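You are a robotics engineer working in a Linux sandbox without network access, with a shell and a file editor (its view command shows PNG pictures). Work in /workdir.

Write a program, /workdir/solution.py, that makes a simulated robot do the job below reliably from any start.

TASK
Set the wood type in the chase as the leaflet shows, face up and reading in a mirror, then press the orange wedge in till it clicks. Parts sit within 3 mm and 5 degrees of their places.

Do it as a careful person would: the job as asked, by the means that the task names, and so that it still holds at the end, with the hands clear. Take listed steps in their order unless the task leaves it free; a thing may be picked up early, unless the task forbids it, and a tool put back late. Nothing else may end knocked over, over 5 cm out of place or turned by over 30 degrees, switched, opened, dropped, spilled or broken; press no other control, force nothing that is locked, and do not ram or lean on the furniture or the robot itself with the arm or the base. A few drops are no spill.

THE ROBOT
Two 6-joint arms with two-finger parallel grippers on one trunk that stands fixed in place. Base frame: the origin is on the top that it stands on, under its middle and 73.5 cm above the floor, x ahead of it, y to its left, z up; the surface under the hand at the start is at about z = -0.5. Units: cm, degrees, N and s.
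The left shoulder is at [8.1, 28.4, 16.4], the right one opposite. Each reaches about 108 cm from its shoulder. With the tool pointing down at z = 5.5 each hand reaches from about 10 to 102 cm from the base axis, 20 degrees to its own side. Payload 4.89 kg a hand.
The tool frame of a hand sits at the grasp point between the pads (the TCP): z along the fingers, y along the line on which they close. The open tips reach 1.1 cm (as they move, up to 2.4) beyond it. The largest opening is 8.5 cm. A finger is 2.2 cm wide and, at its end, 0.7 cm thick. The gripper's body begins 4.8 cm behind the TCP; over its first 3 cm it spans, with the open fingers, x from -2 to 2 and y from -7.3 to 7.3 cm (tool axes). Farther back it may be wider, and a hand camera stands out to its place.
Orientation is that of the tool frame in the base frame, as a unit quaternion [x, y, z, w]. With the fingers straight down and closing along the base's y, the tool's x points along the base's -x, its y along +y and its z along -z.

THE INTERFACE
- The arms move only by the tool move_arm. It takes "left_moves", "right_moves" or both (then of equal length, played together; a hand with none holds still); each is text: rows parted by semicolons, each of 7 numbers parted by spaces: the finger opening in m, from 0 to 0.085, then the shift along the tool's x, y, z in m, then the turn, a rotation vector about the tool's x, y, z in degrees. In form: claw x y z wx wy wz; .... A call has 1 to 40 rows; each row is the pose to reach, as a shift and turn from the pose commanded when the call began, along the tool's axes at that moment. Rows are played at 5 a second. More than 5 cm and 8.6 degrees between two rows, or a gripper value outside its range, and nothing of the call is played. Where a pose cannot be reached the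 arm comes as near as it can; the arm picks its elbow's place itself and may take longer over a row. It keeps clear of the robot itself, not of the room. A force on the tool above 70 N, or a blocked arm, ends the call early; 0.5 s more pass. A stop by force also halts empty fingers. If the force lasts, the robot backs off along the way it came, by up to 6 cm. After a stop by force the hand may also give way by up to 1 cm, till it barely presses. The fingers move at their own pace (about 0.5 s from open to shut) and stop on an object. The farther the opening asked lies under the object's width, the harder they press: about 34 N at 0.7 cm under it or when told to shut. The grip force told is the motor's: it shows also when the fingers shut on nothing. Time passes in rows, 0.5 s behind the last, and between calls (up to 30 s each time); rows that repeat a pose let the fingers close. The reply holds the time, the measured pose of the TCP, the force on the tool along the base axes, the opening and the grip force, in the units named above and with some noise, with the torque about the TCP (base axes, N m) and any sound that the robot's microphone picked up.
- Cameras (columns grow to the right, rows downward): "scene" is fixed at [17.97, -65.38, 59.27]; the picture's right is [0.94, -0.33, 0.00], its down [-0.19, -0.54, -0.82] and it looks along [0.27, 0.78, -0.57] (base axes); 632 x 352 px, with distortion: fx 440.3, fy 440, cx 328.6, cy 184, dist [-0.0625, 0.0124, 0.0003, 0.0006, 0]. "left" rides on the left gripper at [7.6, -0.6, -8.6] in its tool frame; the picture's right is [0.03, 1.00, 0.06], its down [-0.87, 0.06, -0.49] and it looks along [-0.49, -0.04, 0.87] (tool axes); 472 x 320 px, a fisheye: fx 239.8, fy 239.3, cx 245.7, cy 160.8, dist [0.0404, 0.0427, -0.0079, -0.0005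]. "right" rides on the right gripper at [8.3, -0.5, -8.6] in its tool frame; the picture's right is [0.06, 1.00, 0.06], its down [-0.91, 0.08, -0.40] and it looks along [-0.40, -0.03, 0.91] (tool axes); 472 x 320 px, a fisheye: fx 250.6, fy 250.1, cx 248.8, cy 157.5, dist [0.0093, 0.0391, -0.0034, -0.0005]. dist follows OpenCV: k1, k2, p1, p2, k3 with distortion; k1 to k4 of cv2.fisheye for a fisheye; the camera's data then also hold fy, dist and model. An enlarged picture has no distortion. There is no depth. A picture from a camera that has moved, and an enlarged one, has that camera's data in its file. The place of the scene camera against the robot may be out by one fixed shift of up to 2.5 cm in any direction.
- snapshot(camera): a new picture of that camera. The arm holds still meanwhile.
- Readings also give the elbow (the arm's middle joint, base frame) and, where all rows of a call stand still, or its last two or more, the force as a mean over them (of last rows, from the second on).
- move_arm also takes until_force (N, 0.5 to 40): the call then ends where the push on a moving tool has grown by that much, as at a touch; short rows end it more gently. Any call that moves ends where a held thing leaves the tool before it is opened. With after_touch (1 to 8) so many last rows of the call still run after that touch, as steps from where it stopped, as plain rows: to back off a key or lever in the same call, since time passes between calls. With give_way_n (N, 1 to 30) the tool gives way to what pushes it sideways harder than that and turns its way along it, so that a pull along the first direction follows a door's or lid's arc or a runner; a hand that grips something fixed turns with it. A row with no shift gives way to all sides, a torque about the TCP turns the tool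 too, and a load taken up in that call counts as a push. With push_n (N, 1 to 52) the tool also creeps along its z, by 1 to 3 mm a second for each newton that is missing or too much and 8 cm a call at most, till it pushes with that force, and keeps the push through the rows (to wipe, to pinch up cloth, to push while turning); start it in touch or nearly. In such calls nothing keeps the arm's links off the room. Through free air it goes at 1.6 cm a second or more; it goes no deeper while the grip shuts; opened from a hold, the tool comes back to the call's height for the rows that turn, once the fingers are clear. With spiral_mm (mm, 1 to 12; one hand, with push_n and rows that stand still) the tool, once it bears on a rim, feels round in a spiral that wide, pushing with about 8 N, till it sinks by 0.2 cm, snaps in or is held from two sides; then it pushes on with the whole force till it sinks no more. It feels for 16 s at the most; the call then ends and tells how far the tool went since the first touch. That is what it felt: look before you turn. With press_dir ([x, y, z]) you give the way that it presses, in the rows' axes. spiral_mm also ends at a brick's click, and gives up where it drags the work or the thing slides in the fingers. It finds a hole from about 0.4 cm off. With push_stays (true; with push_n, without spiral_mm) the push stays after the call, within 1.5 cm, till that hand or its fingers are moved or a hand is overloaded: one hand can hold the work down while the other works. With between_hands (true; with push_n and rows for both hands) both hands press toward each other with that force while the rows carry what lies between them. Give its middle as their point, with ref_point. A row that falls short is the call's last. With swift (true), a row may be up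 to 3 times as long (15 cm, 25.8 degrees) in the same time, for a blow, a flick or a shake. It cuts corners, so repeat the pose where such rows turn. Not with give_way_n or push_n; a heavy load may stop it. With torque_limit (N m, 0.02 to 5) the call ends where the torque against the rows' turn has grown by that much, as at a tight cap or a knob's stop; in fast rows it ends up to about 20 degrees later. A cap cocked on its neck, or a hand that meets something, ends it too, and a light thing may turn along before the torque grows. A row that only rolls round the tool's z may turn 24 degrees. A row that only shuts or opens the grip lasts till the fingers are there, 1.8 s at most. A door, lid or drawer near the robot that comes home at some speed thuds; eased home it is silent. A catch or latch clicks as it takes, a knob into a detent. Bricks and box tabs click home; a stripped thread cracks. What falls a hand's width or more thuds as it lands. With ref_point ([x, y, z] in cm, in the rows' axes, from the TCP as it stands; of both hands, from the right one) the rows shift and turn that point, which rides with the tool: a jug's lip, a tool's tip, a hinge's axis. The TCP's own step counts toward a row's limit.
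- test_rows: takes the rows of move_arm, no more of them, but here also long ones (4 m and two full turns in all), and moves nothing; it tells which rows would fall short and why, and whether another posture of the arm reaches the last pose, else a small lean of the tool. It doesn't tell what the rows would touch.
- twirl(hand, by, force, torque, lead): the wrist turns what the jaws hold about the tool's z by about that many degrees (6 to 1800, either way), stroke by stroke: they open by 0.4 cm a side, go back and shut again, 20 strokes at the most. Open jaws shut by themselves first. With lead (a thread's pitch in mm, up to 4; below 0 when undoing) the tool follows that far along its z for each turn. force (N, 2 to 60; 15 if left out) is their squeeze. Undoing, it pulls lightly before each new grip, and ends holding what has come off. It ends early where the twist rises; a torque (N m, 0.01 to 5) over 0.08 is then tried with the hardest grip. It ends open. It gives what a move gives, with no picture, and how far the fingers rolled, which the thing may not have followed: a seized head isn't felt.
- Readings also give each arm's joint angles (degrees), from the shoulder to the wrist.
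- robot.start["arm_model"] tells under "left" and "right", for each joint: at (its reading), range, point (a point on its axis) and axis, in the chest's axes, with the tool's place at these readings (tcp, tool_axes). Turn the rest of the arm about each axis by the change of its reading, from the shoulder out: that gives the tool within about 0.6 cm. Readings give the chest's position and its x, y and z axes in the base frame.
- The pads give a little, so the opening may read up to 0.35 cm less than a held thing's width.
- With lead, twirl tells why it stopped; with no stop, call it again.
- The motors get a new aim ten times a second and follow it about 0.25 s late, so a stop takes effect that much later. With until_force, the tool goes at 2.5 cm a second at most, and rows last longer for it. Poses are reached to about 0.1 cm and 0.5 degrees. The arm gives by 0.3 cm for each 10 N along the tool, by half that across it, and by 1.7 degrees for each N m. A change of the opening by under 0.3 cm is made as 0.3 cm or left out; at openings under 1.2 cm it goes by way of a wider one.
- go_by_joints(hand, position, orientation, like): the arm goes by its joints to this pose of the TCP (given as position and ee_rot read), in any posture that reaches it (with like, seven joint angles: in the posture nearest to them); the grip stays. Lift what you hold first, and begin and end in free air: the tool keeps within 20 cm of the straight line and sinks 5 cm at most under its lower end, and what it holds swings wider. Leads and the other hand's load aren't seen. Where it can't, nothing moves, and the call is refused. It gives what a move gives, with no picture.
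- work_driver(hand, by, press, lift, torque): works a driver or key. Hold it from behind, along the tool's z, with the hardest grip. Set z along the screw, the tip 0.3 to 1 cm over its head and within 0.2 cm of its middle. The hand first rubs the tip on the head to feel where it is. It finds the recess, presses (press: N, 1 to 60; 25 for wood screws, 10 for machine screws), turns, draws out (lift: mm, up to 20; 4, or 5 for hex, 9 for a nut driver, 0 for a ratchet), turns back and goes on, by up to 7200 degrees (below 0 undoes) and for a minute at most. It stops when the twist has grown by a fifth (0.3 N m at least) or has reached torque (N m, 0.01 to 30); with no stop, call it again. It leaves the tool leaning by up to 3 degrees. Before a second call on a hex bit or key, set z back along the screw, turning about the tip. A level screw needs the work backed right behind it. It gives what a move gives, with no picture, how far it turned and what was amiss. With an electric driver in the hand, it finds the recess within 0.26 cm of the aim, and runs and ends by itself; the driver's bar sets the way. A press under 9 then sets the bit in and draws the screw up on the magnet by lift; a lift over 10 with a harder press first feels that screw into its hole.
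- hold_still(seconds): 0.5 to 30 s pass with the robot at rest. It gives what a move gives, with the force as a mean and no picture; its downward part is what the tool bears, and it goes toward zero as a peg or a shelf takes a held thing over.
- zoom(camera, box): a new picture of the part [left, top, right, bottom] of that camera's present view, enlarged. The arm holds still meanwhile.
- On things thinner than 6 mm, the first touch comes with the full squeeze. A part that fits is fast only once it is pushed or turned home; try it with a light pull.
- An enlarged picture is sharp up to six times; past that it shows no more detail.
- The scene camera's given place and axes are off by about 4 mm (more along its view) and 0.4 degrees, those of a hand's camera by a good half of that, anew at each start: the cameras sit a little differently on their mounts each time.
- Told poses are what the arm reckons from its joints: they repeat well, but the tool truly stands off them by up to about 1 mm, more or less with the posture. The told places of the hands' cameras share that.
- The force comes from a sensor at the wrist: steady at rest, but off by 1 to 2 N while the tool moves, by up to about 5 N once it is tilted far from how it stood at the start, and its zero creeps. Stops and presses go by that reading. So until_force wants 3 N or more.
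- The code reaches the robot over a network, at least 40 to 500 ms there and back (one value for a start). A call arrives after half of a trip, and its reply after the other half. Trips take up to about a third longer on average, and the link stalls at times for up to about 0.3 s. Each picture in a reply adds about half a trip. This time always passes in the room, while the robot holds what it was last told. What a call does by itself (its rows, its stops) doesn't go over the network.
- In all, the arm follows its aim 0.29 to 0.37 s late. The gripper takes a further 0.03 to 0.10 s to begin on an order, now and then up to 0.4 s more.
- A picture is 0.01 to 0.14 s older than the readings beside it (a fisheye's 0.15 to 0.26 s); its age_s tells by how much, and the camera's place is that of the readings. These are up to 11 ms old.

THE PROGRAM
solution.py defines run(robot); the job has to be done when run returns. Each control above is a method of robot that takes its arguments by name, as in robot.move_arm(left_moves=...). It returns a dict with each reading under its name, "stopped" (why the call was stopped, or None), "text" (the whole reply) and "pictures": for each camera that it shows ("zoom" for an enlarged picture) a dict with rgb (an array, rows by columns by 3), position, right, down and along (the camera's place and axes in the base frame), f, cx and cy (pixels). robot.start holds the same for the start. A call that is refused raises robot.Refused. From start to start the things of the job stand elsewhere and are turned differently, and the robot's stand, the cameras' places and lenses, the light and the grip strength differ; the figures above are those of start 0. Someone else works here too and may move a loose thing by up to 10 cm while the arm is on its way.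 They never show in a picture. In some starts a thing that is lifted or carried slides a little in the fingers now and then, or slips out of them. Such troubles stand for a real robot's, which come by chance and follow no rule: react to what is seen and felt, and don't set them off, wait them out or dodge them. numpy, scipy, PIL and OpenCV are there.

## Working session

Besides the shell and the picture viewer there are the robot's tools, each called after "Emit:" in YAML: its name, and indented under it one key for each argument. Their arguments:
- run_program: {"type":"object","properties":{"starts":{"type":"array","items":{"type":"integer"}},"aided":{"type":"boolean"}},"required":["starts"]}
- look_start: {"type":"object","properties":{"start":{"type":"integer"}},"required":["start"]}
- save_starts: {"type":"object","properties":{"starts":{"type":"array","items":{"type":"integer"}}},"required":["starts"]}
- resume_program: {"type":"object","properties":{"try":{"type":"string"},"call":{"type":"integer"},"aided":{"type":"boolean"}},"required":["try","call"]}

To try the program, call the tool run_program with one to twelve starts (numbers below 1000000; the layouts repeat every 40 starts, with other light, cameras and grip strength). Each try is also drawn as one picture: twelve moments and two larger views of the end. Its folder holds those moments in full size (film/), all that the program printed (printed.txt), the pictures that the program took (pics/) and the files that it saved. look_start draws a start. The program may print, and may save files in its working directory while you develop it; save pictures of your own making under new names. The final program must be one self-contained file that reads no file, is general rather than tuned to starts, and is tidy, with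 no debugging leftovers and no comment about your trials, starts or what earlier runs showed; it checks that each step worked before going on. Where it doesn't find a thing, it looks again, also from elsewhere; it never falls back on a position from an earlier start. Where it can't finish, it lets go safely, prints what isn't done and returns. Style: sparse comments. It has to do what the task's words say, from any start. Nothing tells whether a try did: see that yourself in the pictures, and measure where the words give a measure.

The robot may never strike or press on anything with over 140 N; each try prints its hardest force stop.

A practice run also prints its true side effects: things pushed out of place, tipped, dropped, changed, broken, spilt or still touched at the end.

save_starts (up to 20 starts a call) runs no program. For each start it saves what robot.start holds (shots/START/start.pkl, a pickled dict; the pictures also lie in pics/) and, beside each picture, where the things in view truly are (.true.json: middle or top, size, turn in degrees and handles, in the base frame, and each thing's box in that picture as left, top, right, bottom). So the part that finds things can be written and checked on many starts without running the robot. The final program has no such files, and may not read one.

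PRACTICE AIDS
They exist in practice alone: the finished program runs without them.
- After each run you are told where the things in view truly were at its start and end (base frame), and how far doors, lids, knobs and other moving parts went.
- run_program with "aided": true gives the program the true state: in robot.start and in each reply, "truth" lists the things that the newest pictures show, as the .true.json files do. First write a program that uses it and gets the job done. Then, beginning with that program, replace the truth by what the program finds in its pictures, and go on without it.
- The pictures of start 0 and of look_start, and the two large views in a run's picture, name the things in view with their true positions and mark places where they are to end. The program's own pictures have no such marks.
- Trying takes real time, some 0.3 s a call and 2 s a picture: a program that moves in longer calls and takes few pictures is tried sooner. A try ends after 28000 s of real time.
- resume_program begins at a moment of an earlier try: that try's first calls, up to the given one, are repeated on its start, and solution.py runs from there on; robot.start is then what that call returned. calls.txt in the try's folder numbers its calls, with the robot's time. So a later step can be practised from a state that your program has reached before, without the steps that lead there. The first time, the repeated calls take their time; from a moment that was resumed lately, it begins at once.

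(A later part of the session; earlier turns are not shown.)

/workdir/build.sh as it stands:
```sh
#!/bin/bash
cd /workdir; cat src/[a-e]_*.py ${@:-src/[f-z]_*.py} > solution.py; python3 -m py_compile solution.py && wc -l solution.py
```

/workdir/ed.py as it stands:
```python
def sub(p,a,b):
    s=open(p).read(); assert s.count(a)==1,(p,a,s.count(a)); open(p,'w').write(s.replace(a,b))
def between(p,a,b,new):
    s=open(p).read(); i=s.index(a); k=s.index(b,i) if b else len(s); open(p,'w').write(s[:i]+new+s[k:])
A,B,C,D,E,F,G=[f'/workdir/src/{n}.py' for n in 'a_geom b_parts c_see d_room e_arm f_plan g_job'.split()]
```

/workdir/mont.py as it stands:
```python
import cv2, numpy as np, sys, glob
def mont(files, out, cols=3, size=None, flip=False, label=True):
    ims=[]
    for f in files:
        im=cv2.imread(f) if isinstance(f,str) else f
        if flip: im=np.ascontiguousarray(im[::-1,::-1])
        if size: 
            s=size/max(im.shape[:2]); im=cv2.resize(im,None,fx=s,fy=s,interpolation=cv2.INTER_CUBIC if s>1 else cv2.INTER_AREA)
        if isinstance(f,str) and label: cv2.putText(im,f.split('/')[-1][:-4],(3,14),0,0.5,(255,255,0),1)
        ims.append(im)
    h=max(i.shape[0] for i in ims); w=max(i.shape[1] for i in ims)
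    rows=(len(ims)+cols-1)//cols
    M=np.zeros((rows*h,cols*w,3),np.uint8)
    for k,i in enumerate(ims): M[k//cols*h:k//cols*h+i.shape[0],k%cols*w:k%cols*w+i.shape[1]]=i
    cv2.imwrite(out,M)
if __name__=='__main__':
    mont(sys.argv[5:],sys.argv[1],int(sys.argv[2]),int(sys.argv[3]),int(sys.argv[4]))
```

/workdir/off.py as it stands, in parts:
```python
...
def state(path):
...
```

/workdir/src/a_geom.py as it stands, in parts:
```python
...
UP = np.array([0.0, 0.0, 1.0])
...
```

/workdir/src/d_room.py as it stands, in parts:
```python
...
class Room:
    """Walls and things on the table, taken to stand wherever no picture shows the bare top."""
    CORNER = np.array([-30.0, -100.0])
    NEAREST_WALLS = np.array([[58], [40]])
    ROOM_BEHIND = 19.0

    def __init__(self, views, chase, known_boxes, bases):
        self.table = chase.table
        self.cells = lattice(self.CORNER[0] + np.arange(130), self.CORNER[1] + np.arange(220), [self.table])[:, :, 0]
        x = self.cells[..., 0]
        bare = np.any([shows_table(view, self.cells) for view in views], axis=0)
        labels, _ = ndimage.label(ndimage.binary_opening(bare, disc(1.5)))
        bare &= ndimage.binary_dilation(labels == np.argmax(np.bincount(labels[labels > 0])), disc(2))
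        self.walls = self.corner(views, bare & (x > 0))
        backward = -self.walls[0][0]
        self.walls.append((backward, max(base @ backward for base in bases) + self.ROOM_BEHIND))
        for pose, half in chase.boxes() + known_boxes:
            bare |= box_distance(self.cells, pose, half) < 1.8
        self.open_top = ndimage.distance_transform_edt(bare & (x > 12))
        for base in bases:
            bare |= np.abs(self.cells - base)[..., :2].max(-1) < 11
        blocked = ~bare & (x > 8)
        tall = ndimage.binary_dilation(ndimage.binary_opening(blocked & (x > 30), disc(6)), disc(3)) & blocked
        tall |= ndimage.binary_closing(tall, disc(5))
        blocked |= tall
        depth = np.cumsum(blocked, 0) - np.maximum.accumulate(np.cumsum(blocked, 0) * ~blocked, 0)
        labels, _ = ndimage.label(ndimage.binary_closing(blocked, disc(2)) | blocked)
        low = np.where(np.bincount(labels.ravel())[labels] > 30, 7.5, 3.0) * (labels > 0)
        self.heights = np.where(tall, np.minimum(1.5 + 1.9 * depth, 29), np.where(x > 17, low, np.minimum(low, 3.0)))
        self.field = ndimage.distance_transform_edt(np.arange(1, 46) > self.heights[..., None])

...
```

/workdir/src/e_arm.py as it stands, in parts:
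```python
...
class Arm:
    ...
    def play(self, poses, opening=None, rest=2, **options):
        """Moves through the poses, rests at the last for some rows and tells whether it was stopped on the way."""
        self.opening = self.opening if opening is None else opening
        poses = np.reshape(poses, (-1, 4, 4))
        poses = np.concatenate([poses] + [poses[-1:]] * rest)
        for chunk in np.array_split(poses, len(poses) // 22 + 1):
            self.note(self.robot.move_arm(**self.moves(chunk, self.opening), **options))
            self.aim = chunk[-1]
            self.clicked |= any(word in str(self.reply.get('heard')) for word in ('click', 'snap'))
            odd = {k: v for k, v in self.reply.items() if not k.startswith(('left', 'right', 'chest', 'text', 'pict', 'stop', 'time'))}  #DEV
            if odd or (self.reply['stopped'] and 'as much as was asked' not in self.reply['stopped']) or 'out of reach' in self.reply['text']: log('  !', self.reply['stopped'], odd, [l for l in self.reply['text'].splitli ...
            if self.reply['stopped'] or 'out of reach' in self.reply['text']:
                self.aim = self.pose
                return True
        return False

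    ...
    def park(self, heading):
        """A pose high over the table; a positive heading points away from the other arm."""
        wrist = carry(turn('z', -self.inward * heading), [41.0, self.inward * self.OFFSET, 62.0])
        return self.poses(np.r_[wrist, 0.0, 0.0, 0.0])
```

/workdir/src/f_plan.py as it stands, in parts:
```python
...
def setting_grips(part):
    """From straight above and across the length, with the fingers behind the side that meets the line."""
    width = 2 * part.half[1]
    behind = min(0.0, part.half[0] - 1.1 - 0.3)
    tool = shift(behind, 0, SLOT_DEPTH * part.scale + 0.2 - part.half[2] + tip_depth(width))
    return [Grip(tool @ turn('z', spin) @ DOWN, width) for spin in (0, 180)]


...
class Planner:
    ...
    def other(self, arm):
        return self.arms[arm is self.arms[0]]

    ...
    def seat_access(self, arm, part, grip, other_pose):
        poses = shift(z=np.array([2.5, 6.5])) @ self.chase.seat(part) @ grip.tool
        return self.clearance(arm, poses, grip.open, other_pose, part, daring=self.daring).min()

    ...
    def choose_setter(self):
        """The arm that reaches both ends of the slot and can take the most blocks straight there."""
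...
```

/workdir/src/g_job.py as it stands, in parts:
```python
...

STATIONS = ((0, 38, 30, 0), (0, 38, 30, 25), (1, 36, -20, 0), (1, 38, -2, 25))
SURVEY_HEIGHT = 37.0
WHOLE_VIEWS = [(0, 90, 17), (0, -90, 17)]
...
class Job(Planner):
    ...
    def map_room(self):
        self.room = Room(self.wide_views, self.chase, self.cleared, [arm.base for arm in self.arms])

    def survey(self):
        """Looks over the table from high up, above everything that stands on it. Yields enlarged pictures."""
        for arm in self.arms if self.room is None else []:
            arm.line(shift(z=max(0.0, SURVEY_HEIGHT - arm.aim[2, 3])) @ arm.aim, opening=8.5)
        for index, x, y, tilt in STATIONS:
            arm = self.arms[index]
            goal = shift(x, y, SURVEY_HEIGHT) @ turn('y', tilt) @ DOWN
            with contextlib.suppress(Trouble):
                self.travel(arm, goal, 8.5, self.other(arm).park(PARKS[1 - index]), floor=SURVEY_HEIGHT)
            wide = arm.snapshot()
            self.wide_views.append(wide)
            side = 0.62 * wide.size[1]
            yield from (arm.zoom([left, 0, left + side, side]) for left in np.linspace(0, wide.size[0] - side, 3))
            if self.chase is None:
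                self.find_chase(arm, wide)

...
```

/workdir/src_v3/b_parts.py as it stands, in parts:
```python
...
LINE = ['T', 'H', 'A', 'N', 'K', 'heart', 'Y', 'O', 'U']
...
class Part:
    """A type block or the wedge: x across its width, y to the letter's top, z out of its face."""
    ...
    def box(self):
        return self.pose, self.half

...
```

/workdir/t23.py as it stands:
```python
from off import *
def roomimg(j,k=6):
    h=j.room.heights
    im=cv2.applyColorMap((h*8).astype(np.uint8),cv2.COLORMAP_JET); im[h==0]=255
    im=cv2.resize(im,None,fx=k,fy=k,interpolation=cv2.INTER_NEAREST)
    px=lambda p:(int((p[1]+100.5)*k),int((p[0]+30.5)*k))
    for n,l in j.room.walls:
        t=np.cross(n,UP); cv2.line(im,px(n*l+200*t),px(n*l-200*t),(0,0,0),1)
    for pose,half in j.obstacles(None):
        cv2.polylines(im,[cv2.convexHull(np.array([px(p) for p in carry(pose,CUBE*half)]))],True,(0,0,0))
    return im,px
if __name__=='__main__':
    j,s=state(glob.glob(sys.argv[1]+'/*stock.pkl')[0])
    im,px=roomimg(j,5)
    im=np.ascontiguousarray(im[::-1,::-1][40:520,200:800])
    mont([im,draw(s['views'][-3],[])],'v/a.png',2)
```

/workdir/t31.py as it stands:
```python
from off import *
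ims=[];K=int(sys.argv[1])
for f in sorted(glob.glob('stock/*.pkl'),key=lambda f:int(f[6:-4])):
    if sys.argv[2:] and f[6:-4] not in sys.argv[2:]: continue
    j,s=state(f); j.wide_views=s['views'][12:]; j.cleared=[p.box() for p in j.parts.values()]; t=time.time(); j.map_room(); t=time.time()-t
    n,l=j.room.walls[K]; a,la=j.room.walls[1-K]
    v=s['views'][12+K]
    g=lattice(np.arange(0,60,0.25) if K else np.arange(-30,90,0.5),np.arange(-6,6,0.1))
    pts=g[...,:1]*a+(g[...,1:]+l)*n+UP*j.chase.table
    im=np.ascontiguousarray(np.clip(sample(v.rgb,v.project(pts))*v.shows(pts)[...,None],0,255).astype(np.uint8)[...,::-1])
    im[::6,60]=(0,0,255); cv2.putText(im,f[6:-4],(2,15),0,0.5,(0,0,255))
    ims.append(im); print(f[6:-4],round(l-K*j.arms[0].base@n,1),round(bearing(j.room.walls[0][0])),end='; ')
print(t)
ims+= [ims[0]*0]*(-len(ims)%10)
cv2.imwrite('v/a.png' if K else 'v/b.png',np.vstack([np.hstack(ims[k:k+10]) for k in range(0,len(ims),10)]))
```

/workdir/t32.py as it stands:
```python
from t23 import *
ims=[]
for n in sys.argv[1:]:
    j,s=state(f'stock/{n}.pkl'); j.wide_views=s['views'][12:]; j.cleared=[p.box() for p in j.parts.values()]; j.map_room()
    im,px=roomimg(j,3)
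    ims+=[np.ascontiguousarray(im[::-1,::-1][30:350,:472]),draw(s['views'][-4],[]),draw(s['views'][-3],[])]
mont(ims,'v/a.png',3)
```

```bash
cd /workdir && ./build.sh && python3 - <<'E'
import glob,cv2
from mont import mont
fs=[f for n in (18,11) for f in sorted(glob.glob(f'runs/023_start{n}/pics/*right.png'))[-2:]]
print(fs)
ims=[cv2.imread(f) for f in fs]+[cv2.imread(f'shots/{n}/pics/000_scene.png')[:320,:472] for n in (18,6,12,31,36)]
mont(ims,'v/a.png',3)
E
cat runs/023*/log.txt
```

```text
1706 solution.py
['runs/023_start18/pics/006_right.png', 'runs/023_start18/pics/010_right.png', 'runs/023_start11/pics/006_right.png', 'runs/023_start11/pics/010_right.png']
  ! None {'truth': [{'name': 'letter t type block', 'centre': [14.9, 30.3, 0.6], 'size': [2.0, 2.9, 2.3], 'yaw': 89.0, 'tilt': 0, 'foot_top_z': [-0.5, 1.8]}, {'name': 'letter h type block', 'centre': [16.9, 5.4, 0.6], 'size': [2.2, 2.9, 2.3], 'yaw': 107.0, 'tilt': 0, 'foot_top_z': [-0.5, 1.8]}, {'name': 'letter a type block', 'centre': [27.6, -6.8, 0.6], 'size': [2.3, 2.9, 2.3], 'yaw': 29.0, 'tilt': 0, 'foot_top_z': [-0.5, 1.8]}, {'name': 'letter n type block', 'centre': [20.1, -14.3, 0.6], 'size': [2.2, 2.9, 2.3], 'yaw': -115.0, 'tilt': 0, 'foot_top_z': [-0.5, 1.8]}, {'name': 'letter k type block', 'centre': [30.7, 11.1, 0.6], 'size': [2.1, 2.9, 2.3], 'yaw': -2.0, 'tilt': 0, 'foot_top_z': [-0.5, 1.8]}, {'name': 'heart type block', 'centre': [14.5, -11.1, 0.6], 'size': [2.7, 2.9, 2.3], 'yaw': 20.0, 'tilt': 0, 'foot_top_z': [-0.5, 1.8]}, {'name': 'letter y type block', 'centre': [36.5, 37.9, 0.6], 'size': [2.1, 2.9, 2.3], 'yaw': -5.0, 'tilt': 0, 'foot_top_z': [-0.5, 1.8]}, {'name': 'letter o type block', 'centre': [8.4, -0.5, 0.6], 'size': [2.3, 2.9, 2.3], 'yaw': 168.0, 'tilt': 0, 'foot_top_z': [-0.5, 1.8]},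 {'name': 'letter u type block', 'centre': [29.1, -17.0, 0.6], 'size': [2.0, 2.9, 2.3], 'yaw': -158.0, 'tilt': 0, 'foot_top_z': [-0.5, 1.8]}, {'name': 'lock wedge', 'centre': [40.4, 13.9, 0.3], 'size': [1.6, 2.9, 2.2], 'yaw': 135.0, 'tilt': 90, 'foot_top_z': [-0.5, 1.0]}, {'name': 'type leaflet', 'centre': [54.2, 16.8, 12.9], 'size': [42.5, 19.5, 26.9], 'yaw': -77.0, 'tilt': 0, 'foot_top_z': [-0.5, 26.3]}, {'name': 'yellow ribbon spool', 'centre': [47.1, -19.1, 2.7], 'size': [5.2, 5.2, 2.4], 'yaw': 62.0, 'tilt': 90, 'foot_top_z': [0.2, 5.3]}, {'name': 'blue ribbon spool', 'centre': [44.4, -24.2, 3.1], 'size': [5.6, 5.6, 1.7], 'yaw': 62.0, 'tilt': 90, 'foot_top_z': [0.2, 5.9]}, {'name': 'letter l type block', 'centre': [32.7, -12.8, 0.6], 'size': [1.7, 2.8, 2.3], 'yaw': -110.0, 'tilt': 0, 'foot_top_z': [-0.5, 1.7]}, {'name': 'spool rest', 'centre': [44.2, -24.5, 0.3], 'size': [17.4, 7.5, 1.8], 'yaw': -118.0, 'tilt': 0, 'foot_top_z': [-0.5, 1.2]}, {'name': 'letter e type block', 'centre': [22.6, 44.2, 0.5], 'size': [2.0, 3.2, 2.3], 'yaw': 162.0, 'tilt': 90, 'foot_top_z': [-0.5, 1.5]}]} []
  ! None {'truth': [{'name': 'letter t type block', 'centre': [14.9, 30.3, 0.6], 'size': [2.0, 2.9, 2.3], 'yaw': 89.0, 'tilt': 0, 'foot_top_z': [-0.5, 1.8]}, {'name': 'letter h type block', 'centre': [16.9, 5.4, 0.6], 'size': [2.2, 2.9, 2.3], 'yaw': 107.0, 'tilt': 0, 'foot_top_z': [-0.5, 1.8]}, {'name': 'letter a type block', 'centre': [27.6, -6.8, 0.6], 'size': [2.3, 2.9, 2.3], 'yaw': 29.0, 'tilt': 0, 'foot_top_z': [-0.5, 1.8]}, {'name': 'letter n type block', 'centre': [20.1, -14.3, 0.6], 'size': [2.2, 2.9, 2.3], 'yaw': -115.0, 'tilt': 0, 'foot_top_z': [-0.5, 1.8]}, {'name': 'letter k type block', 'centre': [30.7, 11.1, 0.6], 'size': [2.1, 2.9, 2.3], 'yaw': -2.0, 'tilt': 0, 'foot_top_z':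 [-0.5, 1.8]}, {'name': 'heart type block', 'centre': [14.5, -11.1, 0.6], 'size': [2.7, 2.9, 2.3], 'yaw': 20.0, 'tilt': 0, 'foot_top_z': [-0.5, 1.8]}, {'name': 'letter y type block', 'centre': [36.5, 37.9, 0.6], 'size': [2.1, 2.9, 2.3], 'yaw': -5.0, 'tilt': 0, 'foot_top_z': [-0.5, 1.8]}, {'name': 'letter o type block', 'centre': [8.4, -0.5, 0.6], 'size': [2.3, 2.9, 2.3], 'yaw': 168.0, 'tilt': 0, 'foot_top_z': [-0.5, 1.8]}, {'name': 'letter u type block', 'centre': [29.1, -17.0, 0.6], 'size': [2.0, 2.9, 2.3], 'yaw': -158.0, 'tilt': 0, 'foot_top_z': [-0.5, 1.8]}, {'name': 'lock wedge', 'centre': [40.4, 13.9, 0.3], 'size': [1.6, 2.9, 2.2], 'yaw': 135.0, 'tilt': 90, 'foot_top_z': [-0.5, 1.0]}, {'name': 'type leaflet', 'centre': [54.2, 16.8, 12.9], 'size': [42.5, 19.5, 26.9], 'yaw': -77.0, 'tilt': 0, 'foot_top_z': [-0.5, 26.3]}, {'name': 'yellow ribbon spool', 'centre': [47.1, -19.1, 2.7], 'size': [5.2, 5.2, 2.4], 'yaw': 62.0, 'tilt': 90, 'foot_top_z': [0.2, 5.3]}, {'name': 'letter e type block', 'centre': [22.6, 44.2, 0.5], 'size': [2.0, 3.2, 2.3], 'yaw': 162.0, 'tilt': 90, 'foot_top_z': [-0.5, 1.5]}, {'name': 'blue ribbon spool', 'centre': [44.4, -24.2, 3.1], 'size': [5.6, 5.6, 1.7], 'yaw': 62.0, 'tilt': 90, 'foot_top_z': [0.2, 5.9]}, {'name': 'letter l type block', 'centre': [32.7, -12.8, 0.6], 'size': [1.7, 2.8, 2.3], 'yaw': -110.0, 'tilt': 0, 'foot_top_z': [-0.5, 1.7]}, {'name': 'spool rest', 'centre': [44.2, -24.5, 0.3], 'size': [17.4, 7.5, 1.8], 'yaw': -118.0, 'tilt': 0, 'foot_top_z': [-0.5, 1.2]}]} []
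  ! None {'truth': [{'name': 'letter t type block', 'centre': [14.9, 30.3, 0.6], 'size': [2.0, 2.9, 2.3], 'yaw': 89.0, 'tilt': 0, 'foot_top_z': [-0.5, 1.8]}, {'name': 'letter h type block', 'centre': [16.9, 5.4, 0.6], 'size': [2.2, 2.9, 2.3], 'yaw': 107.0, 'tilt': 0, 'foot_top_z': [-0.5, 1.8]}, {'name': 'letter a type block', 'centre': [27.6, -6.8, 0.6], 'size': [2.3, 2.9, 2.3], 'yaw': 29.0, 'tilt': 0, 'foot_top_z': [-0.5, 1.8]}, {'name': 'letter n type block', 'centre': [20.1, -14.3, 0.6], 'size': [2.2, 2.9, 2.3], 'yaw': -115.0, 'tilt': 0, 'foot_top_z': [-0.5, 1.8]}, {'name': 'letter k type block', 'centre': [30.7, 11.1, 0.6], 'size': [2.1, 2.9, 2.3], 'yaw': -2.0, 'tilt': 0, 'foot_top_z': [-0.5, 1.8]}, {'name': 'heart type block', 'centre': [14.5, -11.1, 0.6], 'size': [2.7, 2.9, 2.3], 'yaw': 20.0, 'tilt': 0, 'foot_top_z': [-0.5, 1.8]}, {'name': 'letter y type block', 'centre': [36.5, 37.9, 0.6], 'size': [2.1, 2.9, 2.3], 'yaw': -5.0, 'tilt': 0, 'foot_top_z': [-0.5, 1.8]}, {'name': 'letter o type block', 'centre': [8.4, -0.5, 0.6], 'size': [2.3, 2.9, 2.3], 'yaw': 168.0, 'tilt': 0, 'foot_top_z': [-0.5, 1.8]}, {'name': 'letter u type block', 'centre': [29.1, -17.0, 0.6], 'size': [2.0, 2.9, 2.3], 'yaw': -158.0, 'tilt': 0, 'foot_top_z': [-0.5, 1.8]}, {'name': 'lock wedge', 'centre': [40.4, 13.9, 0.3], 'size': [1.6, 2.9, 2.2], 'yaw': 135.0, 'tilt': 90, 'foot_top_z': [-0.5, 1.0]}, {'name': 'letter e type block', 'centre': [22.6, 44.2, 0.5], 'size': [2.0, 3.2, 2.3], 'yaw': 162.0, 'tilt': 90, 'foot_top_z': [-0.5, 1.5]}, {'name': 'yellow ribbon spool', 'centre': [47.1, -19.1, 2.7], 'size': [5.2, 5.2, 2.4], 'yaw': 62.0, 'tilt': 90, 'foot_top_z': [0.2, 5.3]}, {'name': 'blue ribbon spool', 'centre': [44.4, -24.2, 3.1], 'size': [5.6, 5.6, 1.7], 'yaw': 62.0, 'tilt': 90, 'foot_top_z': [0.2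, 5.9]}, {'name': 'letter l type block', 'centre': [32.7, -12.8, 0.6], 'size': [1.7, 2.8, 2.3], 'yaw': -110.0, 'tilt': 0, 'foot_top_z': [-0.5, 1.7]}]} []
  ! None {'truth': [{'name': 'letter t type block', 'centre': [14.9, 30.3, 0.6], 'size': [2.0, 2.9, 2.3], 'yaw': 89.0, 'tilt': 0, 'foot_top_z': [-0.5, 1.8]}, {'name': 'letter h type block', 'centre': [16.9, 5.4, 0.6], 'size': [2.2, 2.9, 2.3], 'yaw': 107.0, 'tilt': 0, 'foot_top_z': [-0.5, 1.8]}, {'name': 'letter a type block', 'centre': [27.6, -6.8, 0.6], 'size': [2.3, 2.9, 2.3], 'yaw': 29.0, 'tilt': 0, 'foot_top_z': [-0.5, 1.8]}, {'name': 'letter n type block', 'centre': [20.1, -14.3, 0.6], 'size': [2.2, 2.9, 2.3], 'yaw': -115.0, 'tilt': 0, 'foot_top_z': [-0.5, 1.8]}, {'name': 'letter k type block', 'centre': [30.7, 11.1, 0.6], 'size': [2.1, 2.9, 2.3], 'yaw': -2.0, 'tilt': 0, 'foot_top_z': [-0.5, 1.8]}, {'name': 'heart type block', 'centre': [14.5, -11.1, 0.6], 'size': [2.7, 2.9, 2.3], 'yaw': 20.0, 'tilt': 0, 'foot_top_z': [-0.5, 1.8]}, {'name': 'letter y type block', 'centre': [36.5, 37.9, 0.6], 'size': [2.1, 2.9, 2.3], 'yaw': -5.0, 'tilt': 0, 'foot_top_z': [-0.5, 1.8]}, {'name': 'letter o type block', 'centre': [8.4, -0.5, 0.6], 'size': [2.3, 2.9, 2.3], 'yaw': 168.0, 'tilt': 0, 'foot_top_z': [-0.5, 1.8]}, {'name': 'letter u type block', 'centre': [29.1, -17.0, 0.6], 'size': [2.0, 2.9, 2.3], 'yaw': -158.0, 'tilt': 0, 'foot_top_z': [-0.5, 1.8]}, {'name': 'lock wedge', 'centre': [40.4, 13.9, 0.3], 'size': [1.6, 2.9, 2.2], 'yaw': 135.0, 'tilt': 90, 'foot_top_z': [-0.5, 1.0]}, {'name': 'letter e type block', 'centre': [22.6, 44.2, 0.5], 'size': [2.0, 3.2, 2.3], 'yaw': 162.0, 'tilt': 90, 'foot_top_z': [-0.5, 1.5]}]} []
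  ! None {'truth': [{'name': 'letter t type block', 'centre': [14.9, 30.3, 0.6], 'size': [2.0, 2.9, 2.3], 'yaw': 89.0, 'tilt': 0, 'foot_top_z': [-0.5, 1.8]}, {'name': 'letter h type block', 'centre': [16.9, 5.4, 0.6], 'size': [2.2, 2.9, 2.3], 'yaw': 107.0, 'tilt': 0, 'foot_top_z': [-0.5, 1.8]}, {'name': 'letter a type block', 'centre': [27.6, -6.8, 0.6], 'size': [2.3, 2.9, 2.3], 'yaw': 29.0, 'tilt': 0, 'foot_top_z': [-0.5, 1.8]}, {'name': 'letter n type block', 'centre': [20.1, -14.3, 0.6], 'size': [2.2, 2.9, 2.3], 'yaw': -115.0, 'tilt': 0, 'foot_top_z': [-0.5, 1.8]}, {'name': 'letter k type block', 'centre': [30.7, 11.1, 0.6], 'size': [2.1, 2.9, 2.3], 'yaw': -2.0, 'tilt': 0, 'foot_top_z': [-0.5, 1.8]}, {'name': 'heart type block', 'centre': [14.5, -11.1, 0.6], 'size': [2.7, 2.9, 2.3], 'yaw': 20.0, 'tilt': 0, 'foot_top_z': [-0.5, 1.8]}, {'name': 'letter y type block', 'centre': [36.5, 37.9, 0.6], 'size': [2.1, 2.9, 2.3], 'yaw': -5.0, 'tilt': 0, 'foot_top_z': [-0.5, 1.8]}, {'name': 'letter o type block', 'centre': [8.4, -0.5, 0.6], 'size': [2.3, 2.9, 2.3], 'yaw': 168.0, 'tilt': 0, 'foot_top_z': [-0.5, 1.8]}, {'name': 'letter u type block', 'centre': [29.1, -17.0, 0.6], 'size': [2.0, 2.9, 2.3], 'yaw': -158.0, 'tilt': 0, 'foot_top_z': [-0.5, 1.8]}, {'name': 'lock wedge', 'centre': [40.4, 13.9, 0.3], 'size': [1.6, 2.9, 2.2], 'yaw': 135.0, 'tilt': 90, 'foot_top_z': [-0.5, 1.0]}, {'name': 'letter e type block', 'centre': [22.6, 44.2, 0.5], 'size': [2.0, 3.2, 2.3], 'yaw': 162.0, 'tilt': 90, 'foot_top_z': [-0.5, 1.5]}, {'name': 'yellow ribbon spool', 'centre': [47.1, -19.1, 2.7], 'size': [5.2, 5.2, 2.4], 'yaw': 62.0, 'tilt': 90, 'foot_top_z': [0.2, 5.3]}, {'name': 'blue ribbon spool', 'centre': [44.4, -24.2, 3.1], 'size': [5.6, 5.6, 1.7], 'yaw': 62.0, 'tilt': 90, 'foot_top_z': [0.2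, 5.9]}, {'name': 'letter l type block', 'centre': [32.7, -12.8, 0.6], 'size': [1.7, 2.8, 2.3], 'yaw': -110.0, 'tilt': 0, 'foot_top_z': [-0.5, 1.7]}]} []
  ! None {'truth': [{'name': 'letter t type block', 'centre': [14.9, 30.3, 0.6], 'size': [2.0, 2.9, 2.3], 'yaw': 89.0, 'tilt': 0, 'foot_top_z': [-0.5, 1.8]}, {'name': 'letter h type block', 'centre': [16.9, 5.4, 0.6], 'size': [2.2, 2.9, 2.3], 'yaw': 107.0, 'tilt': 0, 'foot_top_z': [-0.5, 1.8]}, {'name': 'letter a type block', 'centre': [27.6, -6.8, 0.6], 'size': [2.3, 2.9, 2.3], 'yaw': 29.0, 'tilt': 0, 'foot_top_z': [-0.5, 1.8]}, {'name': 'letter n type block', 'centre': [20.1, -14.3, 0.6], 'size': [2.2, 2.9, 2.3], 'yaw': -115.0, 'tilt': 0, 'foot_top_z': [-0.5, 1.8]}, {'name': 'letter k type block', 'centre': [30.7, 11.1, 0.6], 'size': [2.1, 2.9, 2.3], 'yaw': -2.0, 'tilt': 0, 'foot_top_z': [-0.5, 1.8]}, {'name': 'heart type block', 'centre': [14.5, -11.1, 0.6], 'size': [2.7, 2.9, 2.3], 'yaw': 20.0, 'tilt': 0, 'foot_top_z': [-0.5, 1.8]}, {'name': 'letter y type block', 'centre': [36.5, 37.9, 0.6], 'size': [2.1, 2.9, 2.3], 'yaw': -5.0, 'tilt': 0, 'foot_top_z': [-0.5, 1.8]}, {'name': 'letter o type block', 'centre': [8.4, -0.5, 0.6], 'size': [2.3, 2.9, 2.3], 'yaw': 168.0, 'tilt': 0, 'foot_top_z': [-0.5, 1.8]}, {'name': 'letter u type block', 'centre': [29.1, -17.0, 0.6], 'size': [2.0, 2.9, 2.3], 'yaw': -158.0, 'tilt': 0, 'foot_top_z': [-0.5, 1.8]}, {'name': 'lock wedge', 'centre': [40.4, 13.9, 0.3], 'size': [1.6, 2.9, 2.2], 'yaw': 135.0, 'tilt': 90, 'foot_top_z': [-0.5, 1.0]}, {'name': 'letter e type block', 'centre': [22.6, 44.2, 0.5], 'size': [2.0, 3.2, 2.3], 'yaw': 162.0, 'tilt': 90, 'foot_top_z': [-0.5, 1.5]}]} []
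  ! None {'truth': [{'name': 'letter t type block', 'centre': [14.1, 27.8, 1.1], 'size': [2.0, 3.0, 2.3], 'yaw': -165.0, 'tilt': 0, 'foot_top_z': [-0.1, 2.2]}, {'name': 'letter h type block', 'centre': [42.9, 31.2, 1.1], 'size': [2.2, 3.0, 2.3], 'yaw': -158.0, 'tilt': 0, 'foot_top_z': [-0.1, 2.2]}, {'name': 'letter a type block', 'centre': [43.8, 49.1, 1.1], 'size': [2.3, 3.0, 2.3], 'yaw': 9.0, 'tilt': 0, 'foot_top_z': [-0.1, 2.2]}, {'name': 'letter n type block', 'centre': [18.9, 55.7, 1.1], 'size': [2.3, 3.0, 2.3], 'yaw': 163.0, 'tilt': 0, 'foot_top_z': [-0.1, 2.2]}, {'name': 'letter k type block', 'centre': [29.2, 21.1, 1.1], 'size': [2.2, 3.0, 2.3], 'yaw': 138.0, 'tilt': 0, 'foot_top_z': [-0.1, 2.2]}, {'name': 'heart type block', 'centre': [46.6, 62.8, 1.1], 'size': [2.7, 3.0, 2.3], 'yaw': 115.0, 'tilt': 0, 'foot_top_z': [-0.1, 2.2]}, {'name': 'letter y type block', 'centre': [42.6, 36.0, 1.1], 'size': [2.1, 3.0, 2.3], 'yaw': -91.0, 'tilt': 0, 'foot_top_z': [-0.1, 2.2]}, {'name': 'letter o type block', 'centre': [38.1, 23.1, 1.1], 'size': [2.4, 3.0, 2.3], 'yaw': 132.0, 'tilt': 0, 'foot_top_z': [-0.1, 2.2]}, {'name': 'letter u type block', 'centre': [44.6, 54.5, 1.1], 'size': [2.1, 3.0, 2.3], 'yaw': -85.0, 'tilt': 0, 'foot_top_z': [-0.1, 2.2]}, {'name': 'lock wedge', 'centre': [38.9, 65.1, 0.7], 'size': [1.6, 3.0, 2.3], 'yaw': -62.0, 'tilt': 90, 'foot_top_z': [-0.1, 1.5]}, {'name': 'yellow ribbon spool', 'centre': [39.6, -1.8, 3.6], 'size': [5.7, 5.7, 2.4], 'yaw': -92.0, 'tilt': 90, 'foot_top_z': [0.8, 6.5]}, {'name': 'blue ribbon spool', 'centre': [39.4, -6.9, 3.5], 'size': [5.5, 5.5, 1.7], 'yaw': 88.0, 'tilt': 90, 'foot_top_z': [0.7, 6.3]}, {'name': 'letter l type block', 'centre': [38.5, 10.4, 1.2], 'size': [1.7, 2.9, 2.5], 'yaw': -60.0, 'tilt': 0, 'foot_top_z': [-0.1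, 2.4]}, {'name': 'dispenser cheek', 'centre': [23.9, 2.4, 3.6], 'size': [0.8, 5.9, 6.3], 'yaw': 33.0, 'tilt': 0, 'foot_top_z': [0.4, 6.7]}, {'name': 'red ribbon spool', 'centre': [39.2, -12.5, 3.2], 'size': [5.1, 5.1, 3.1], 'yaw': -87.0, 'tilt': 90, 'foot_top_z': [0.6, 5.8]}, {'name': 'spool rest', 'centre': [39.4, -7.3, 0.8], 'size': [15.7, 7.5, 1.9], 'yaw': -92.0, 'tilt': 0, 'foot_top_z': [-0.1, 1.8]}]} []
  ! None {'truth': [{'name': 'letter t type block', 'centre': [14.1, 27.8, 1.1], 'size': [2.0, 3.0, 2.3], 'yaw': -165.0, 'tilt': 0, 'foot_top_z': [-0.1, 2.2]}, {'name': 'letter h type block', 'centre': [42.9, 31.2, 1.1], 'size': [2.2, 3.0, 2.3], 'yaw': -158.0, 'tilt': 0, 'foot_top_z': [-0.1, 2.2]}, {'name': 'letter a type block', 'centre': [43.8, 49.1, 1.1], 'size': [2.3, 3.0, 2.3], 'yaw': 9.0, 'tilt': 0, 'foot_top_z': [-0.1, 2.2]}, {'name': 'letter n type block', 'centre': [18.9, 55.7, 1.1], 'size': [2.3, 3.0, 2.3], 'yaw': 163.0, 'tilt': 0, 'foot_top_z': [-0.1, 2.2]}, {'name': 'letter k type block', 'centre': [29.2, 21.1, 1.1], 'size': [2.2, 3.0, 2.3], 'yaw': 138.0, 'tilt': 0, 'foot_top_z': [-0.1, 2.2]}, {'name': 'heart type block', 'centre': [46.6, 62.8, 1.1], 'size': [2.7, 3.0, 2.3], 'yaw': 115.0, 'tilt': 0, 'foot_top_z': [-0.1, 2.2]}, {'name': 'letter y type block', 'centre': [42.6, 36.0, 1.1], 'size': [2.1, 3.0, 2.3], 'yaw': -91.0, 'tilt': 0, 'foot_top_z': [-0.1, 2.2]}, {'name': 'letter o type block', 'centre': [38.1, 23.1, 1.1], 'size': [2.4, 3.0, 2.3], 'yaw': 132.0, 'tilt': 0, 'foot_top_z': [-0.1, 2.2]}, {'name': 'letter u type block', 'centre': [44.6, 54.5, 1.1], 'size': [2.1, 3.0, 2.3], 'yaw': -85.0, 'tilt': 0, 'foot_top_z': [-0.1, 2.2]}, {'name': 'lock wedge', 'centre': [38.9, 65.1, 0.7], 'size': [1.6, 3.0, 2.3], 'yaw': -62.0, 'tilt': 90, 'foot_top_z': [-0.1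, 1.5]}, {'name': 'yellow ribbon spool', 'centre': [39.6, -1.8, 3.6], 'size': [5.7, 5.7, 2.4], 'yaw': -92.0, 'tilt': 90, 'foot_top_z': [0.8, 6.5]}, {'name': 'blue ribbon spool', 'centre': [39.4, -6.9, 3.5], 'size': [5.5, 5.5, 1.7], 'yaw': 88.0, 'tilt': 90, 'foot_top_z': [0.7, 6.3]}, {'name': 'letter l type block', 'centre': [38.5, 10.4, 1.2], 'size': [1.7, 2.9, 2.5], 'yaw': -60.0, 'tilt': 0, 'foot_top_z': [-0.1, 2.4]}, {'name': 'dispenser cheek', 'centre': [23.9, 2.4, 3.6], 'size': [0.8, 5.9, 6.3], 'yaw': 33.0, 'tilt': 0, 'foot_top_z': [0.4, 6.7]}, {'name': 'red ribbon spool', 'centre': [39.2, -12.5, 3.2], 'size': [5.1, 5.1, 3.1], 'yaw': -87.0, 'tilt': 90, 'foot_top_z': [0.6, 5.8]}, {'name': 'spool rest', 'centre': [39.4, -7.3, 0.8], 'size': [15.7, 7.5, 1.9], 'yaw': -92.0, 'tilt': 0, 'foot_top_z': [-0.1, 1.8]}]} []
  ! None {'truth': [{'name': 'letter t type block', 'centre': [14.1, 27.8, 1.1], 'size': [2.0, 3.0, 2.3], 'yaw': -165.0, 'tilt': 0, 'foot_top_z': [-0.1, 2.2]}, {'name': 'letter h type block', 'centre': [42.9, 31.2, 1.1], 'size': [2.2, 3.0, 2.3], 'yaw': -158.0, 'tilt': 0, 'foot_top_z': [-0.1, 2.2]}, {'name': 'letter a type block', 'centre': [43.8, 49.1, 1.1], 'size': [2.3, 3.0, 2.3], 'yaw': 9.0, 'tilt': 0, 'foot_top_z': [-0.1, 2.2]}, {'name': 'letter n type block', 'centre': [18.9, 55.7, 1.1], 'size': [2.3, 3.0, 2.3], 'yaw': 163.0, 'tilt': 0, 'foot_top_z': [-0.1, 2.2]}, {'name': 'letter k type block', 'centre': [29.2, 21.1, 1.1], 'size': [2.2, 3.0, 2.3], 'yaw': 138.0, 'tilt': 0, 'foot_top_z': [-0.1, 2.2]}, {'name': 'heart type block', 'centre': [46.6, 62.8, 1.1], 'size': [2.7, 3.0, 2.3], 'yaw': 115.0, 'tilt': 0, 'foot_top_z': [-0.1, 2.2]}, {'name': 'letter y type block', 'centre': [42.6, 36.0, 1.1], 'size': [2.1, 3.0, 2.3], 'yaw': -91.0, 'tilt': 0, 'foot_top_z':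 [-0.1, 2.2]}, {'name': 'letter o type block', 'centre': [38.1, 23.1, 1.1], 'size': [2.4, 3.0, 2.3], 'yaw': 132.0, 'tilt': 0, 'foot_top_z': [-0.1, 2.2]}, {'name': 'letter u type block', 'centre': [44.6, 54.5, 1.1], 'size': [2.1, 3.0, 2.3], 'yaw': -85.0, 'tilt': 0, 'foot_top_z': [-0.1, 2.2]}, {'name': 'lock wedge', 'centre': [38.9, 65.1, 0.7], 'size': [1.6, 3.0, 2.3], 'yaw': -62.0, 'tilt': 90, 'foot_top_z': [-0.1, 1.5]}, {'name': 'letter e type block', 'centre': [43.5, 76.5, 1.1], 'size': [2.0, 3.2, 2.5], 'yaw': -88.0, 'tilt': 0, 'foot_top_z': [-0.1, 2.4]}, {'name': 'blue ribbon spool', 'centre': [39.4, -6.9, 3.5], 'size': [5.5, 5.5, 1.7], 'yaw': 88.0, 'tilt': 90, 'foot_top_z': [0.7, 6.3]}, {'name': 'red ribbon spool', 'centre': [39.2, -12.5, 3.2], 'size': [5.1, 5.1, 3.1], 'yaw': -87.0, 'tilt': 90, 'foot_top_z': [0.6, 5.8]}, {'name': 'yellow ribbon spool', 'centre': [39.6, -1.8, 3.6], 'size': [5.7, 5.7, 2.4], 'yaw': -92.0, 'tilt': 90, 'foot_top_z': [0.8, 6.5]}, {'name': 'dispenser leaflet', 'centre': [54.7, -23.2, 12.2], 'size': [39.0, 17.9, 24.7], 'yaw': -91.0, 'tilt': 0, 'foot_top_z': [-0.1, 24.6]}, {'name': 'spool rest', 'centre': [39.4, -7.3, 0.8], 'size': [15.7, 7.5, 1.9], 'yaw': -92.0, 'tilt': 0, 'foot_top_z': [-0.1, 1.8]}]} []
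  ! None {'truth': [{'name': 'letter t type block', 'centre': [14.1, 27.8, 1.1], 'size': [2.0, 3.0, 2.3], 'yaw': -165.0, 'tilt': 0, 'foot_top_z': [-0.1, 2.2]}, {'name': 'letter h type block', 'centre': [42.9, 31.2, 1.1], 'size': [2.2, 3.0, 2.3], 'yaw': -158.0, 'tilt': 0, 'foot_top_z': [-0.1, 2.2]}, {'name': 'letter a type block', 'centre': [43.8, 49.1, 1.1], 'size': [2.3, 3.0, 2.3], 'yaw': 9.0, 'tilt': 0, 'foot_top_z': [-0.1, 2.2]}, {'name': 'letter n type block', 'centre': [18.9, 55.7, 1.1], 'size': [2.3, 3.0, 2.3], 'yaw': 163.0, 'tilt': 0, 'foot_top_z': [-0.1, 2.2]}, {'name': 'letter k type block', 'centre': [29.2, 21.1, 1.1], 'size': [2.2, 3.0, 2.3], 'yaw': 138.0, 'tilt': 0, 'foot_top_z': [-0.1, 2.2]}, {'name': 'heart type block', 'centre': [46.6, 62.8, 1.1], 'size': [2.7, 3.0, 2.3], 'yaw': 115.0, 'tilt': 0, 'foot_top_z': [-0.1, 2.2]}, {'name': 'letter y type block', 'centre': [42.6, 36.0, 1.1], 'size': [2.1, 3.0, 2.3], 'yaw': -91.0, 'tilt': 0, 'foot_top_z': [-0.1, 2.2]}, {'name': 'letter o type block', 'centre': [38.1, 23.1, 1.1], 'size': [2.4, 3.0, 2.3], 'yaw': 132.0, 'tilt': 0, 'foot_top_z': [-0.1, 2.2]}, {'name': 'letter u type block', 'centre': [44.6, 54.5, 1.1], 'size': [2.1, 3.0, 2.3], 'yaw': -85.0, 'tilt': 0, 'foot_top_z': [-0.1, 2.2]}, {'name': 'lock wedge', 'centre': [38.9, 65.1, 0.7], 'size': [1.6, 3.0, 2.3], 'yaw': -62.0, 'tilt': 90, 'foot_top_z': [-0.1, 1.5]}, {'name': 'letter e type block', 'centre': [43.5, 76.5, 1.1], 'size': [2.0, 3.2, 2.5], 'yaw': -88.0, 'tilt': 0, 'foot_top_z': [-0.1, 2.4]}]} []
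  ! None {'truth': [{'name': 'letter t type block', 'centre': [14.1, 27.8, 1.1], 'size': [2.0, 3.0, 2.3], 'yaw': -165.0, 'tilt': 0, 'foot_top_z': [-0.1, 2.2]}, {'name': 'letter h type block', 'centre': [42.9, 31.2, 1.1], 'size': [2.2, 3.0, 2.3], 'yaw': -158.0, 'tilt': 0, 'foot_top_z': [-0.1, 2.2]}, {'name': 'letter a type block', 'centre': [43.8, 49.1, 1.1], 'size': [2.3, 3.0, 2.3], 'yaw': 9.0, 'tilt': 0, 'foot_top_z': [-0.1, 2.2]}, {'name': 'letter n type block', 'centre': [18.9, 55.7, 1.1], 'size': [2.3, 3.0, 2.3], 'yaw': 163.0, 'tilt': 0, 'foot_top_z': [-0.1, 2.2]}, {'name': 'letter k type block', 'centre': [29.2, 21.1, 1.1], 'size': [2.2, 3.0, 2.3], 'yaw': 138.0, 'tilt': 0, 'foot_top_z': [-0.1, 2.2]}, {'name': 'heart type block', 'centre': [46.6, 62.8, 1.1], 'size': [2.7, 3.0, 2.3], 'yaw': 115.0, 'tilt': 0, 'foot_top_z': [-0.1, 2.2]}, {'name': 'letter y type block', 'centre': [42.6, 36.0, 1.1], 'size': [2.1, 3.0, 2.3], 'yaw': -91.0, 'tilt': 0, 'foot_top_z': [-0.1, 2.2]}, {'name': 'letter o type block', 'centre': [38.1, 23.1, 1.1], 'size': [2.4, 3.0, 2.3], 'yaw': 132.0, 'tilt': 0, 'foot_top_z': [-0.1, 2.2]}, {'name': 'letter u type block', 'centre': [44.6, 54.5, 1.1], 'size': [2.1, 3.0, 2.3], 'yaw': -85.0, 'tilt': 0, 'foot_top_z': [-0.1, 2.2]}, {'name': 'lock wedge', 'centre': [38.9, 65.1, 0.7], 'size': [1.6, 3.0, 2.3], 'yaw': -62.0, 'tilt': 90, 'foot_top_z': [-0.1, 1.5]}, {'name': 'letter e type block', 'centre': [43.5, 76.5, 1.1], 'size': [2.0, 3.2, 2.5], 'yaw': -88.0, 'tilt': 0, 'foot_top_z': [-0.1, 2.4]}, {'name': 'blue ribbon spool', 'centre': [39.4, -6.9, 3.5], 'size': [5.5, 5.5, 1.7], 'yaw': 88.0, 'tilt': 90, 'foot_top_z': [0.7, 6.3]}, {'name': 'red ribbon spool', 'centre': [39.2, -12.5, 3.2], 'size': [5.1, 5.1, 3.1], 'yaw': -87.0, 'tilt': 90, 'foot_top_z': [0.6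, 5.8]}, {'name': 'yellow ribbon spool', 'centre': [39.6, -1.8, 3.6], 'size': [5.7, 5.7, 2.4], 'yaw': -92.0, 'tilt': 90, 'foot_top_z': [0.8, 6.5]}, {'name': 'dispenser leaflet', 'centre': [54.7, -23.2, 12.2], 'size': [39.0, 17.9, 24.7], 'yaw': -91.0, 'tilt': 0, 'foot_top_z': [-0.1, 24.6]}, {'name': 'spool rest', 'centre': [39.4, -7.3, 0.8], 'size': [15.7, 7.5, 1.9], 'yaw': -92.0, 'tilt': 0, 'foot_top_z': [-0.1, 1.8]}]} []
  ! None {'truth': [{'name': 'letter t type block', 'centre': [14.1, 27.8, 1.1], 'size': [2.0, 3.0, 2.3], 'yaw': -165.0, 'tilt': 0, 'foot_top_z': [-0.1, 2.2]}, {'name': 'letter h type block', 'centre': [42.9, 31.2, 1.1], 'size': [2.2, 3.0, 2.3], 'yaw': -158.0, 'tilt': 0, 'foot_top_z': [-0.1, 2.2]}, {'name': 'letter a type block', 'centre': [43.8, 49.1, 1.1], 'size': [2.3, 3.0, 2.3], 'yaw': 9.0, 'tilt': 0, 'foot_top_z': [-0.1, 2.2]}, {'name': 'letter n type block', 'centre': [18.9, 55.7, 1.1], 'size': [2.3, 3.0, 2.3], 'yaw': 163.0, 'tilt': 0, 'foot_top_z': [-0.1, 2.2]}, {'name': 'letter k type block', 'centre': [29.2, 21.1, 1.1], 'size': [2.2, 3.0, 2.3], 'yaw': 138.0, 'tilt': 0, 'foot_top_z': [-0.1, 2.2]}, {'name': 'heart type block', 'centre': [46.6, 62.8, 1.1], 'size': [2.7, 3.0, 2.3], 'yaw': 115.0, 'tilt': 0, 'foot_top_z': [-0.1, 2.2]}, {'name': 'letter y type block', 'centre': [42.6, 36.0, 1.1], 'size': [2.1, 3.0, 2.3], 'yaw': -91.0, 'tilt': 0, 'foot_top_z': [-0.1, 2.2]}, {'name': 'letter o type block', 'centre': [38.1, 23.1, 1.1], 'size': [2.4, 3.0, 2.3], 'yaw': 132.0, 'tilt': 0, 'foot_top_z': [-0.1, 2.2]}, {'name': 'letter u type block', 'centre': [44.6, 54.5, 1.1], 'size': [2.1, 3.0, 2.3], 'yaw': -85.0, 'tilt': 0, 'foot_top_z': [-0.1, 2.2]}, {'name': 'lock wedge', 'centre': [38.9, 65.1, 0.7], 'size': [1.6, 3.0, 2.3], 'yaw': -62.0, 'tilt': 90, 'foot_top_z':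 [-0.1, 1.5]}, {'name': 'letter e type block', 'centre': [43.5, 76.5, 1.1], 'size': [2.0, 3.2, 2.5], 'yaw': -88.0, 'tilt': 0, 'foot_top_z': [-0.1, 2.4]}]} []
```

View /workdir/v/a.png

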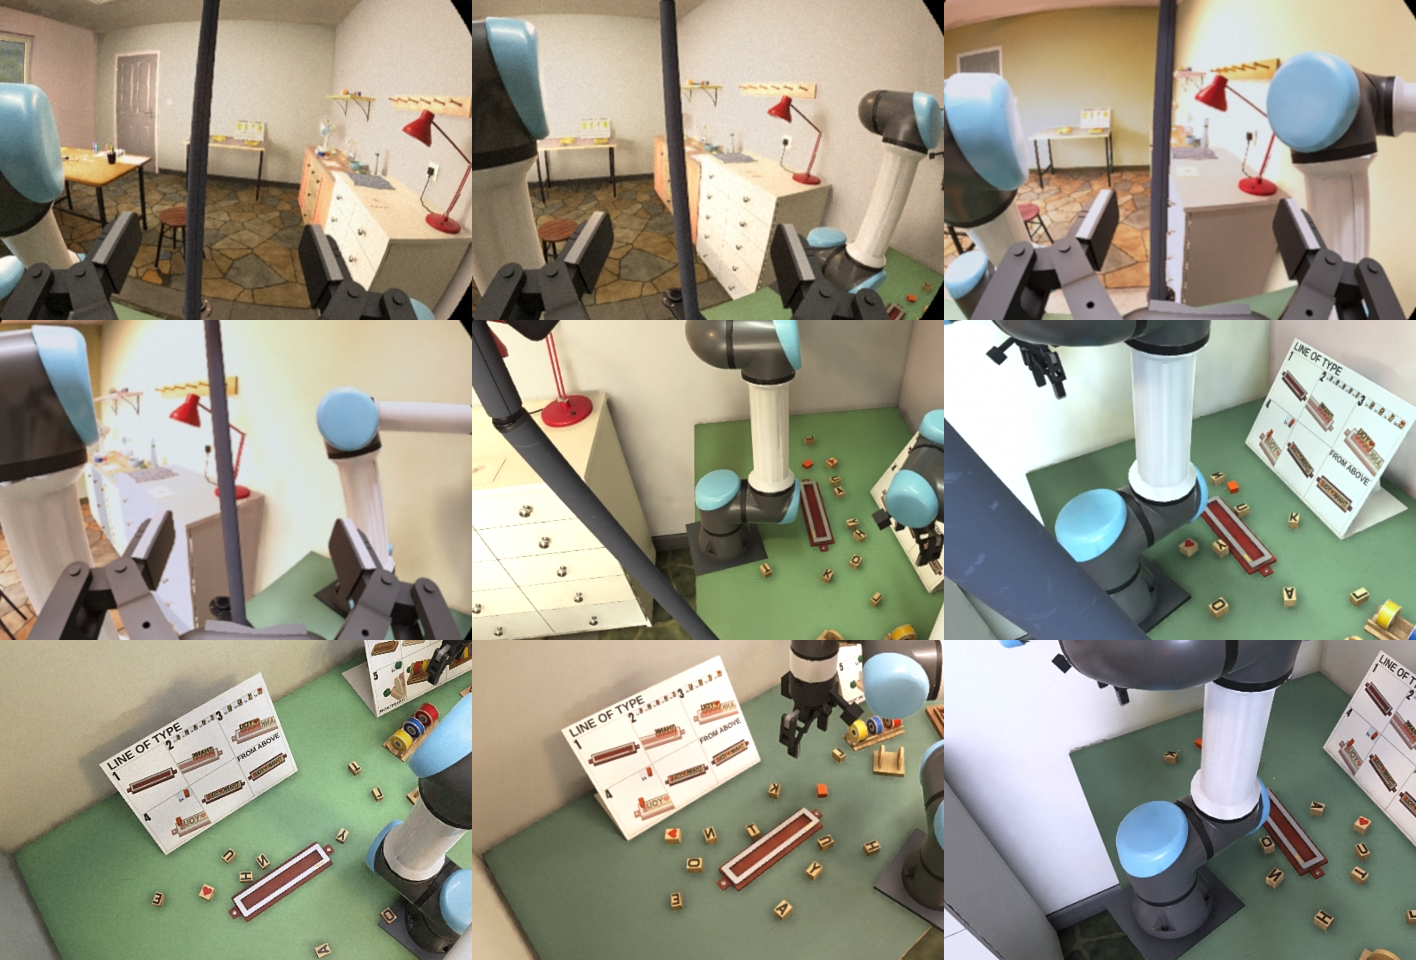

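```bash
cd /workdir && rm -rf runs/023* runs/019* && python3 - <<'E'
from ed import *
sub(D,'''        backward = -self.walls[0][0]
        self.walls.append((backward, max(base @ backward for base in bases) + self.ROOM_BEHIND))
''','''        self.walls.append((-self.walls[0][0] - 0.4 * UP, self.FREE_DEPTH - self.walls[0][1]))
''')
sub(D,'    ROOM_BEHIND = 19.0\n','    FREE_DEPTH = 88.0\n')
sub(D,'''    """Walls and things on the table, taken to stand wherever no picture shows the bare top."""''','''    """Walls, a slanting limit behind the robot, and things taken to stand wherever no picture shows the bare top."""''')
sub(G,'STATIONS = ((0, 38, 30, 0), (0, 38, 30, 25), (1, 36, -20, 0), (1, 38, -2, 25))\n','')
sub(G,'''    def survey(self):''','''    def stations(self):
        """Places to look from: the arm, x, y and the hand's tilt."""
        yield from ((0, 38, 30, 0), (0, 38, 30, 25))
        if self.chase is not None and self.chase.pose[1, 3] > 30:
            yield 0, 42, self.chase.pose[1, 3] + 12, 15
        yield from ((1, 36, -20, 0), (1, 38, -2, 25))
        for station in ((1, 42, -12, 12), (0, 42, 15, 12), (0, 44, 38, 12), (0, 32, 20, 0)):
            if self.chase is None:
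                yield station

    def survey(self):''')
sub(G,'in STATIONS:','in self.stations():')
sub(E,"'pict', 'stop', 'time'))}","'pict', 'stop', 'time', 'truth', 'hardest'))}")
E
sed -i "s/s\['views'\]\[12:\]/[v for v in s['views'] if v.fisheye is not None]/" t31.py t32.py
cat > t34.py <<'E'
from t23 import *
ims=[]
for n in sys.argv[1:]:
    j,s=state(f'stock/{n}.pkl'); j.wide_views=[v for v in s['views'] if v.fisheye is not None]; j.cleared=[p.box() for p in j.parts.values()]; j.map_room()
    im,px=roomimg(j,2); im=np.ascontiguousarray(im[::-1,::-1][25:215,30:340]); cv2.putText(im,n,(150,185),0,0.6,(0,0,0))
    ims+=[im]; j.choose_setter(); a=j.setter
    print(n,a.side[0],round(j.room.walls[1][1]-j.arms[0].base@j.room.walls[1][0],1),min(max(j.seat_access(a,p,g,j.other(a).park(5)) for g in setting_grips(p)) for p in (Part(k,j.chase.scale) for k in LINE+['wedge'])).round(1),end='; ')
ims+= [ims[0]*0]*(-len(ims)%4)
cv2.imwrite('v/a.png',np.vstack([np.hstack(ims[k:k+4]) for k in range(0,len(ims),4)]))
E
./build.sh; python3 t34.py 0 1 2 4 5 6 7 8 9 10 11 12 13 14 15 16 17 18 19
```

```text
1714 solution.py
0 r 11.1 5.6; 1 r 13.6 2.6; 2 l 14.5 1.9; 4 l 30.9 5.6; 5 r 15.1 -2.0; 6 l 55.1 4.0; 7 r 9.8 4.0; 8 l 18.9 3.3; 9 l 16.9 3.9; 10 r 15.2 5.6; 11 r 16.7 -0.3; 12 l 74.1 5.5; 13 l 30.2 1.6; 14 l 19.9 2.8; 15 l 34.9 5.1; 16 l 11.7 2.8; 17 l 11.9 3.6; 18 l 57.9 4.4; 19 l 18.1 5.5; 
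```

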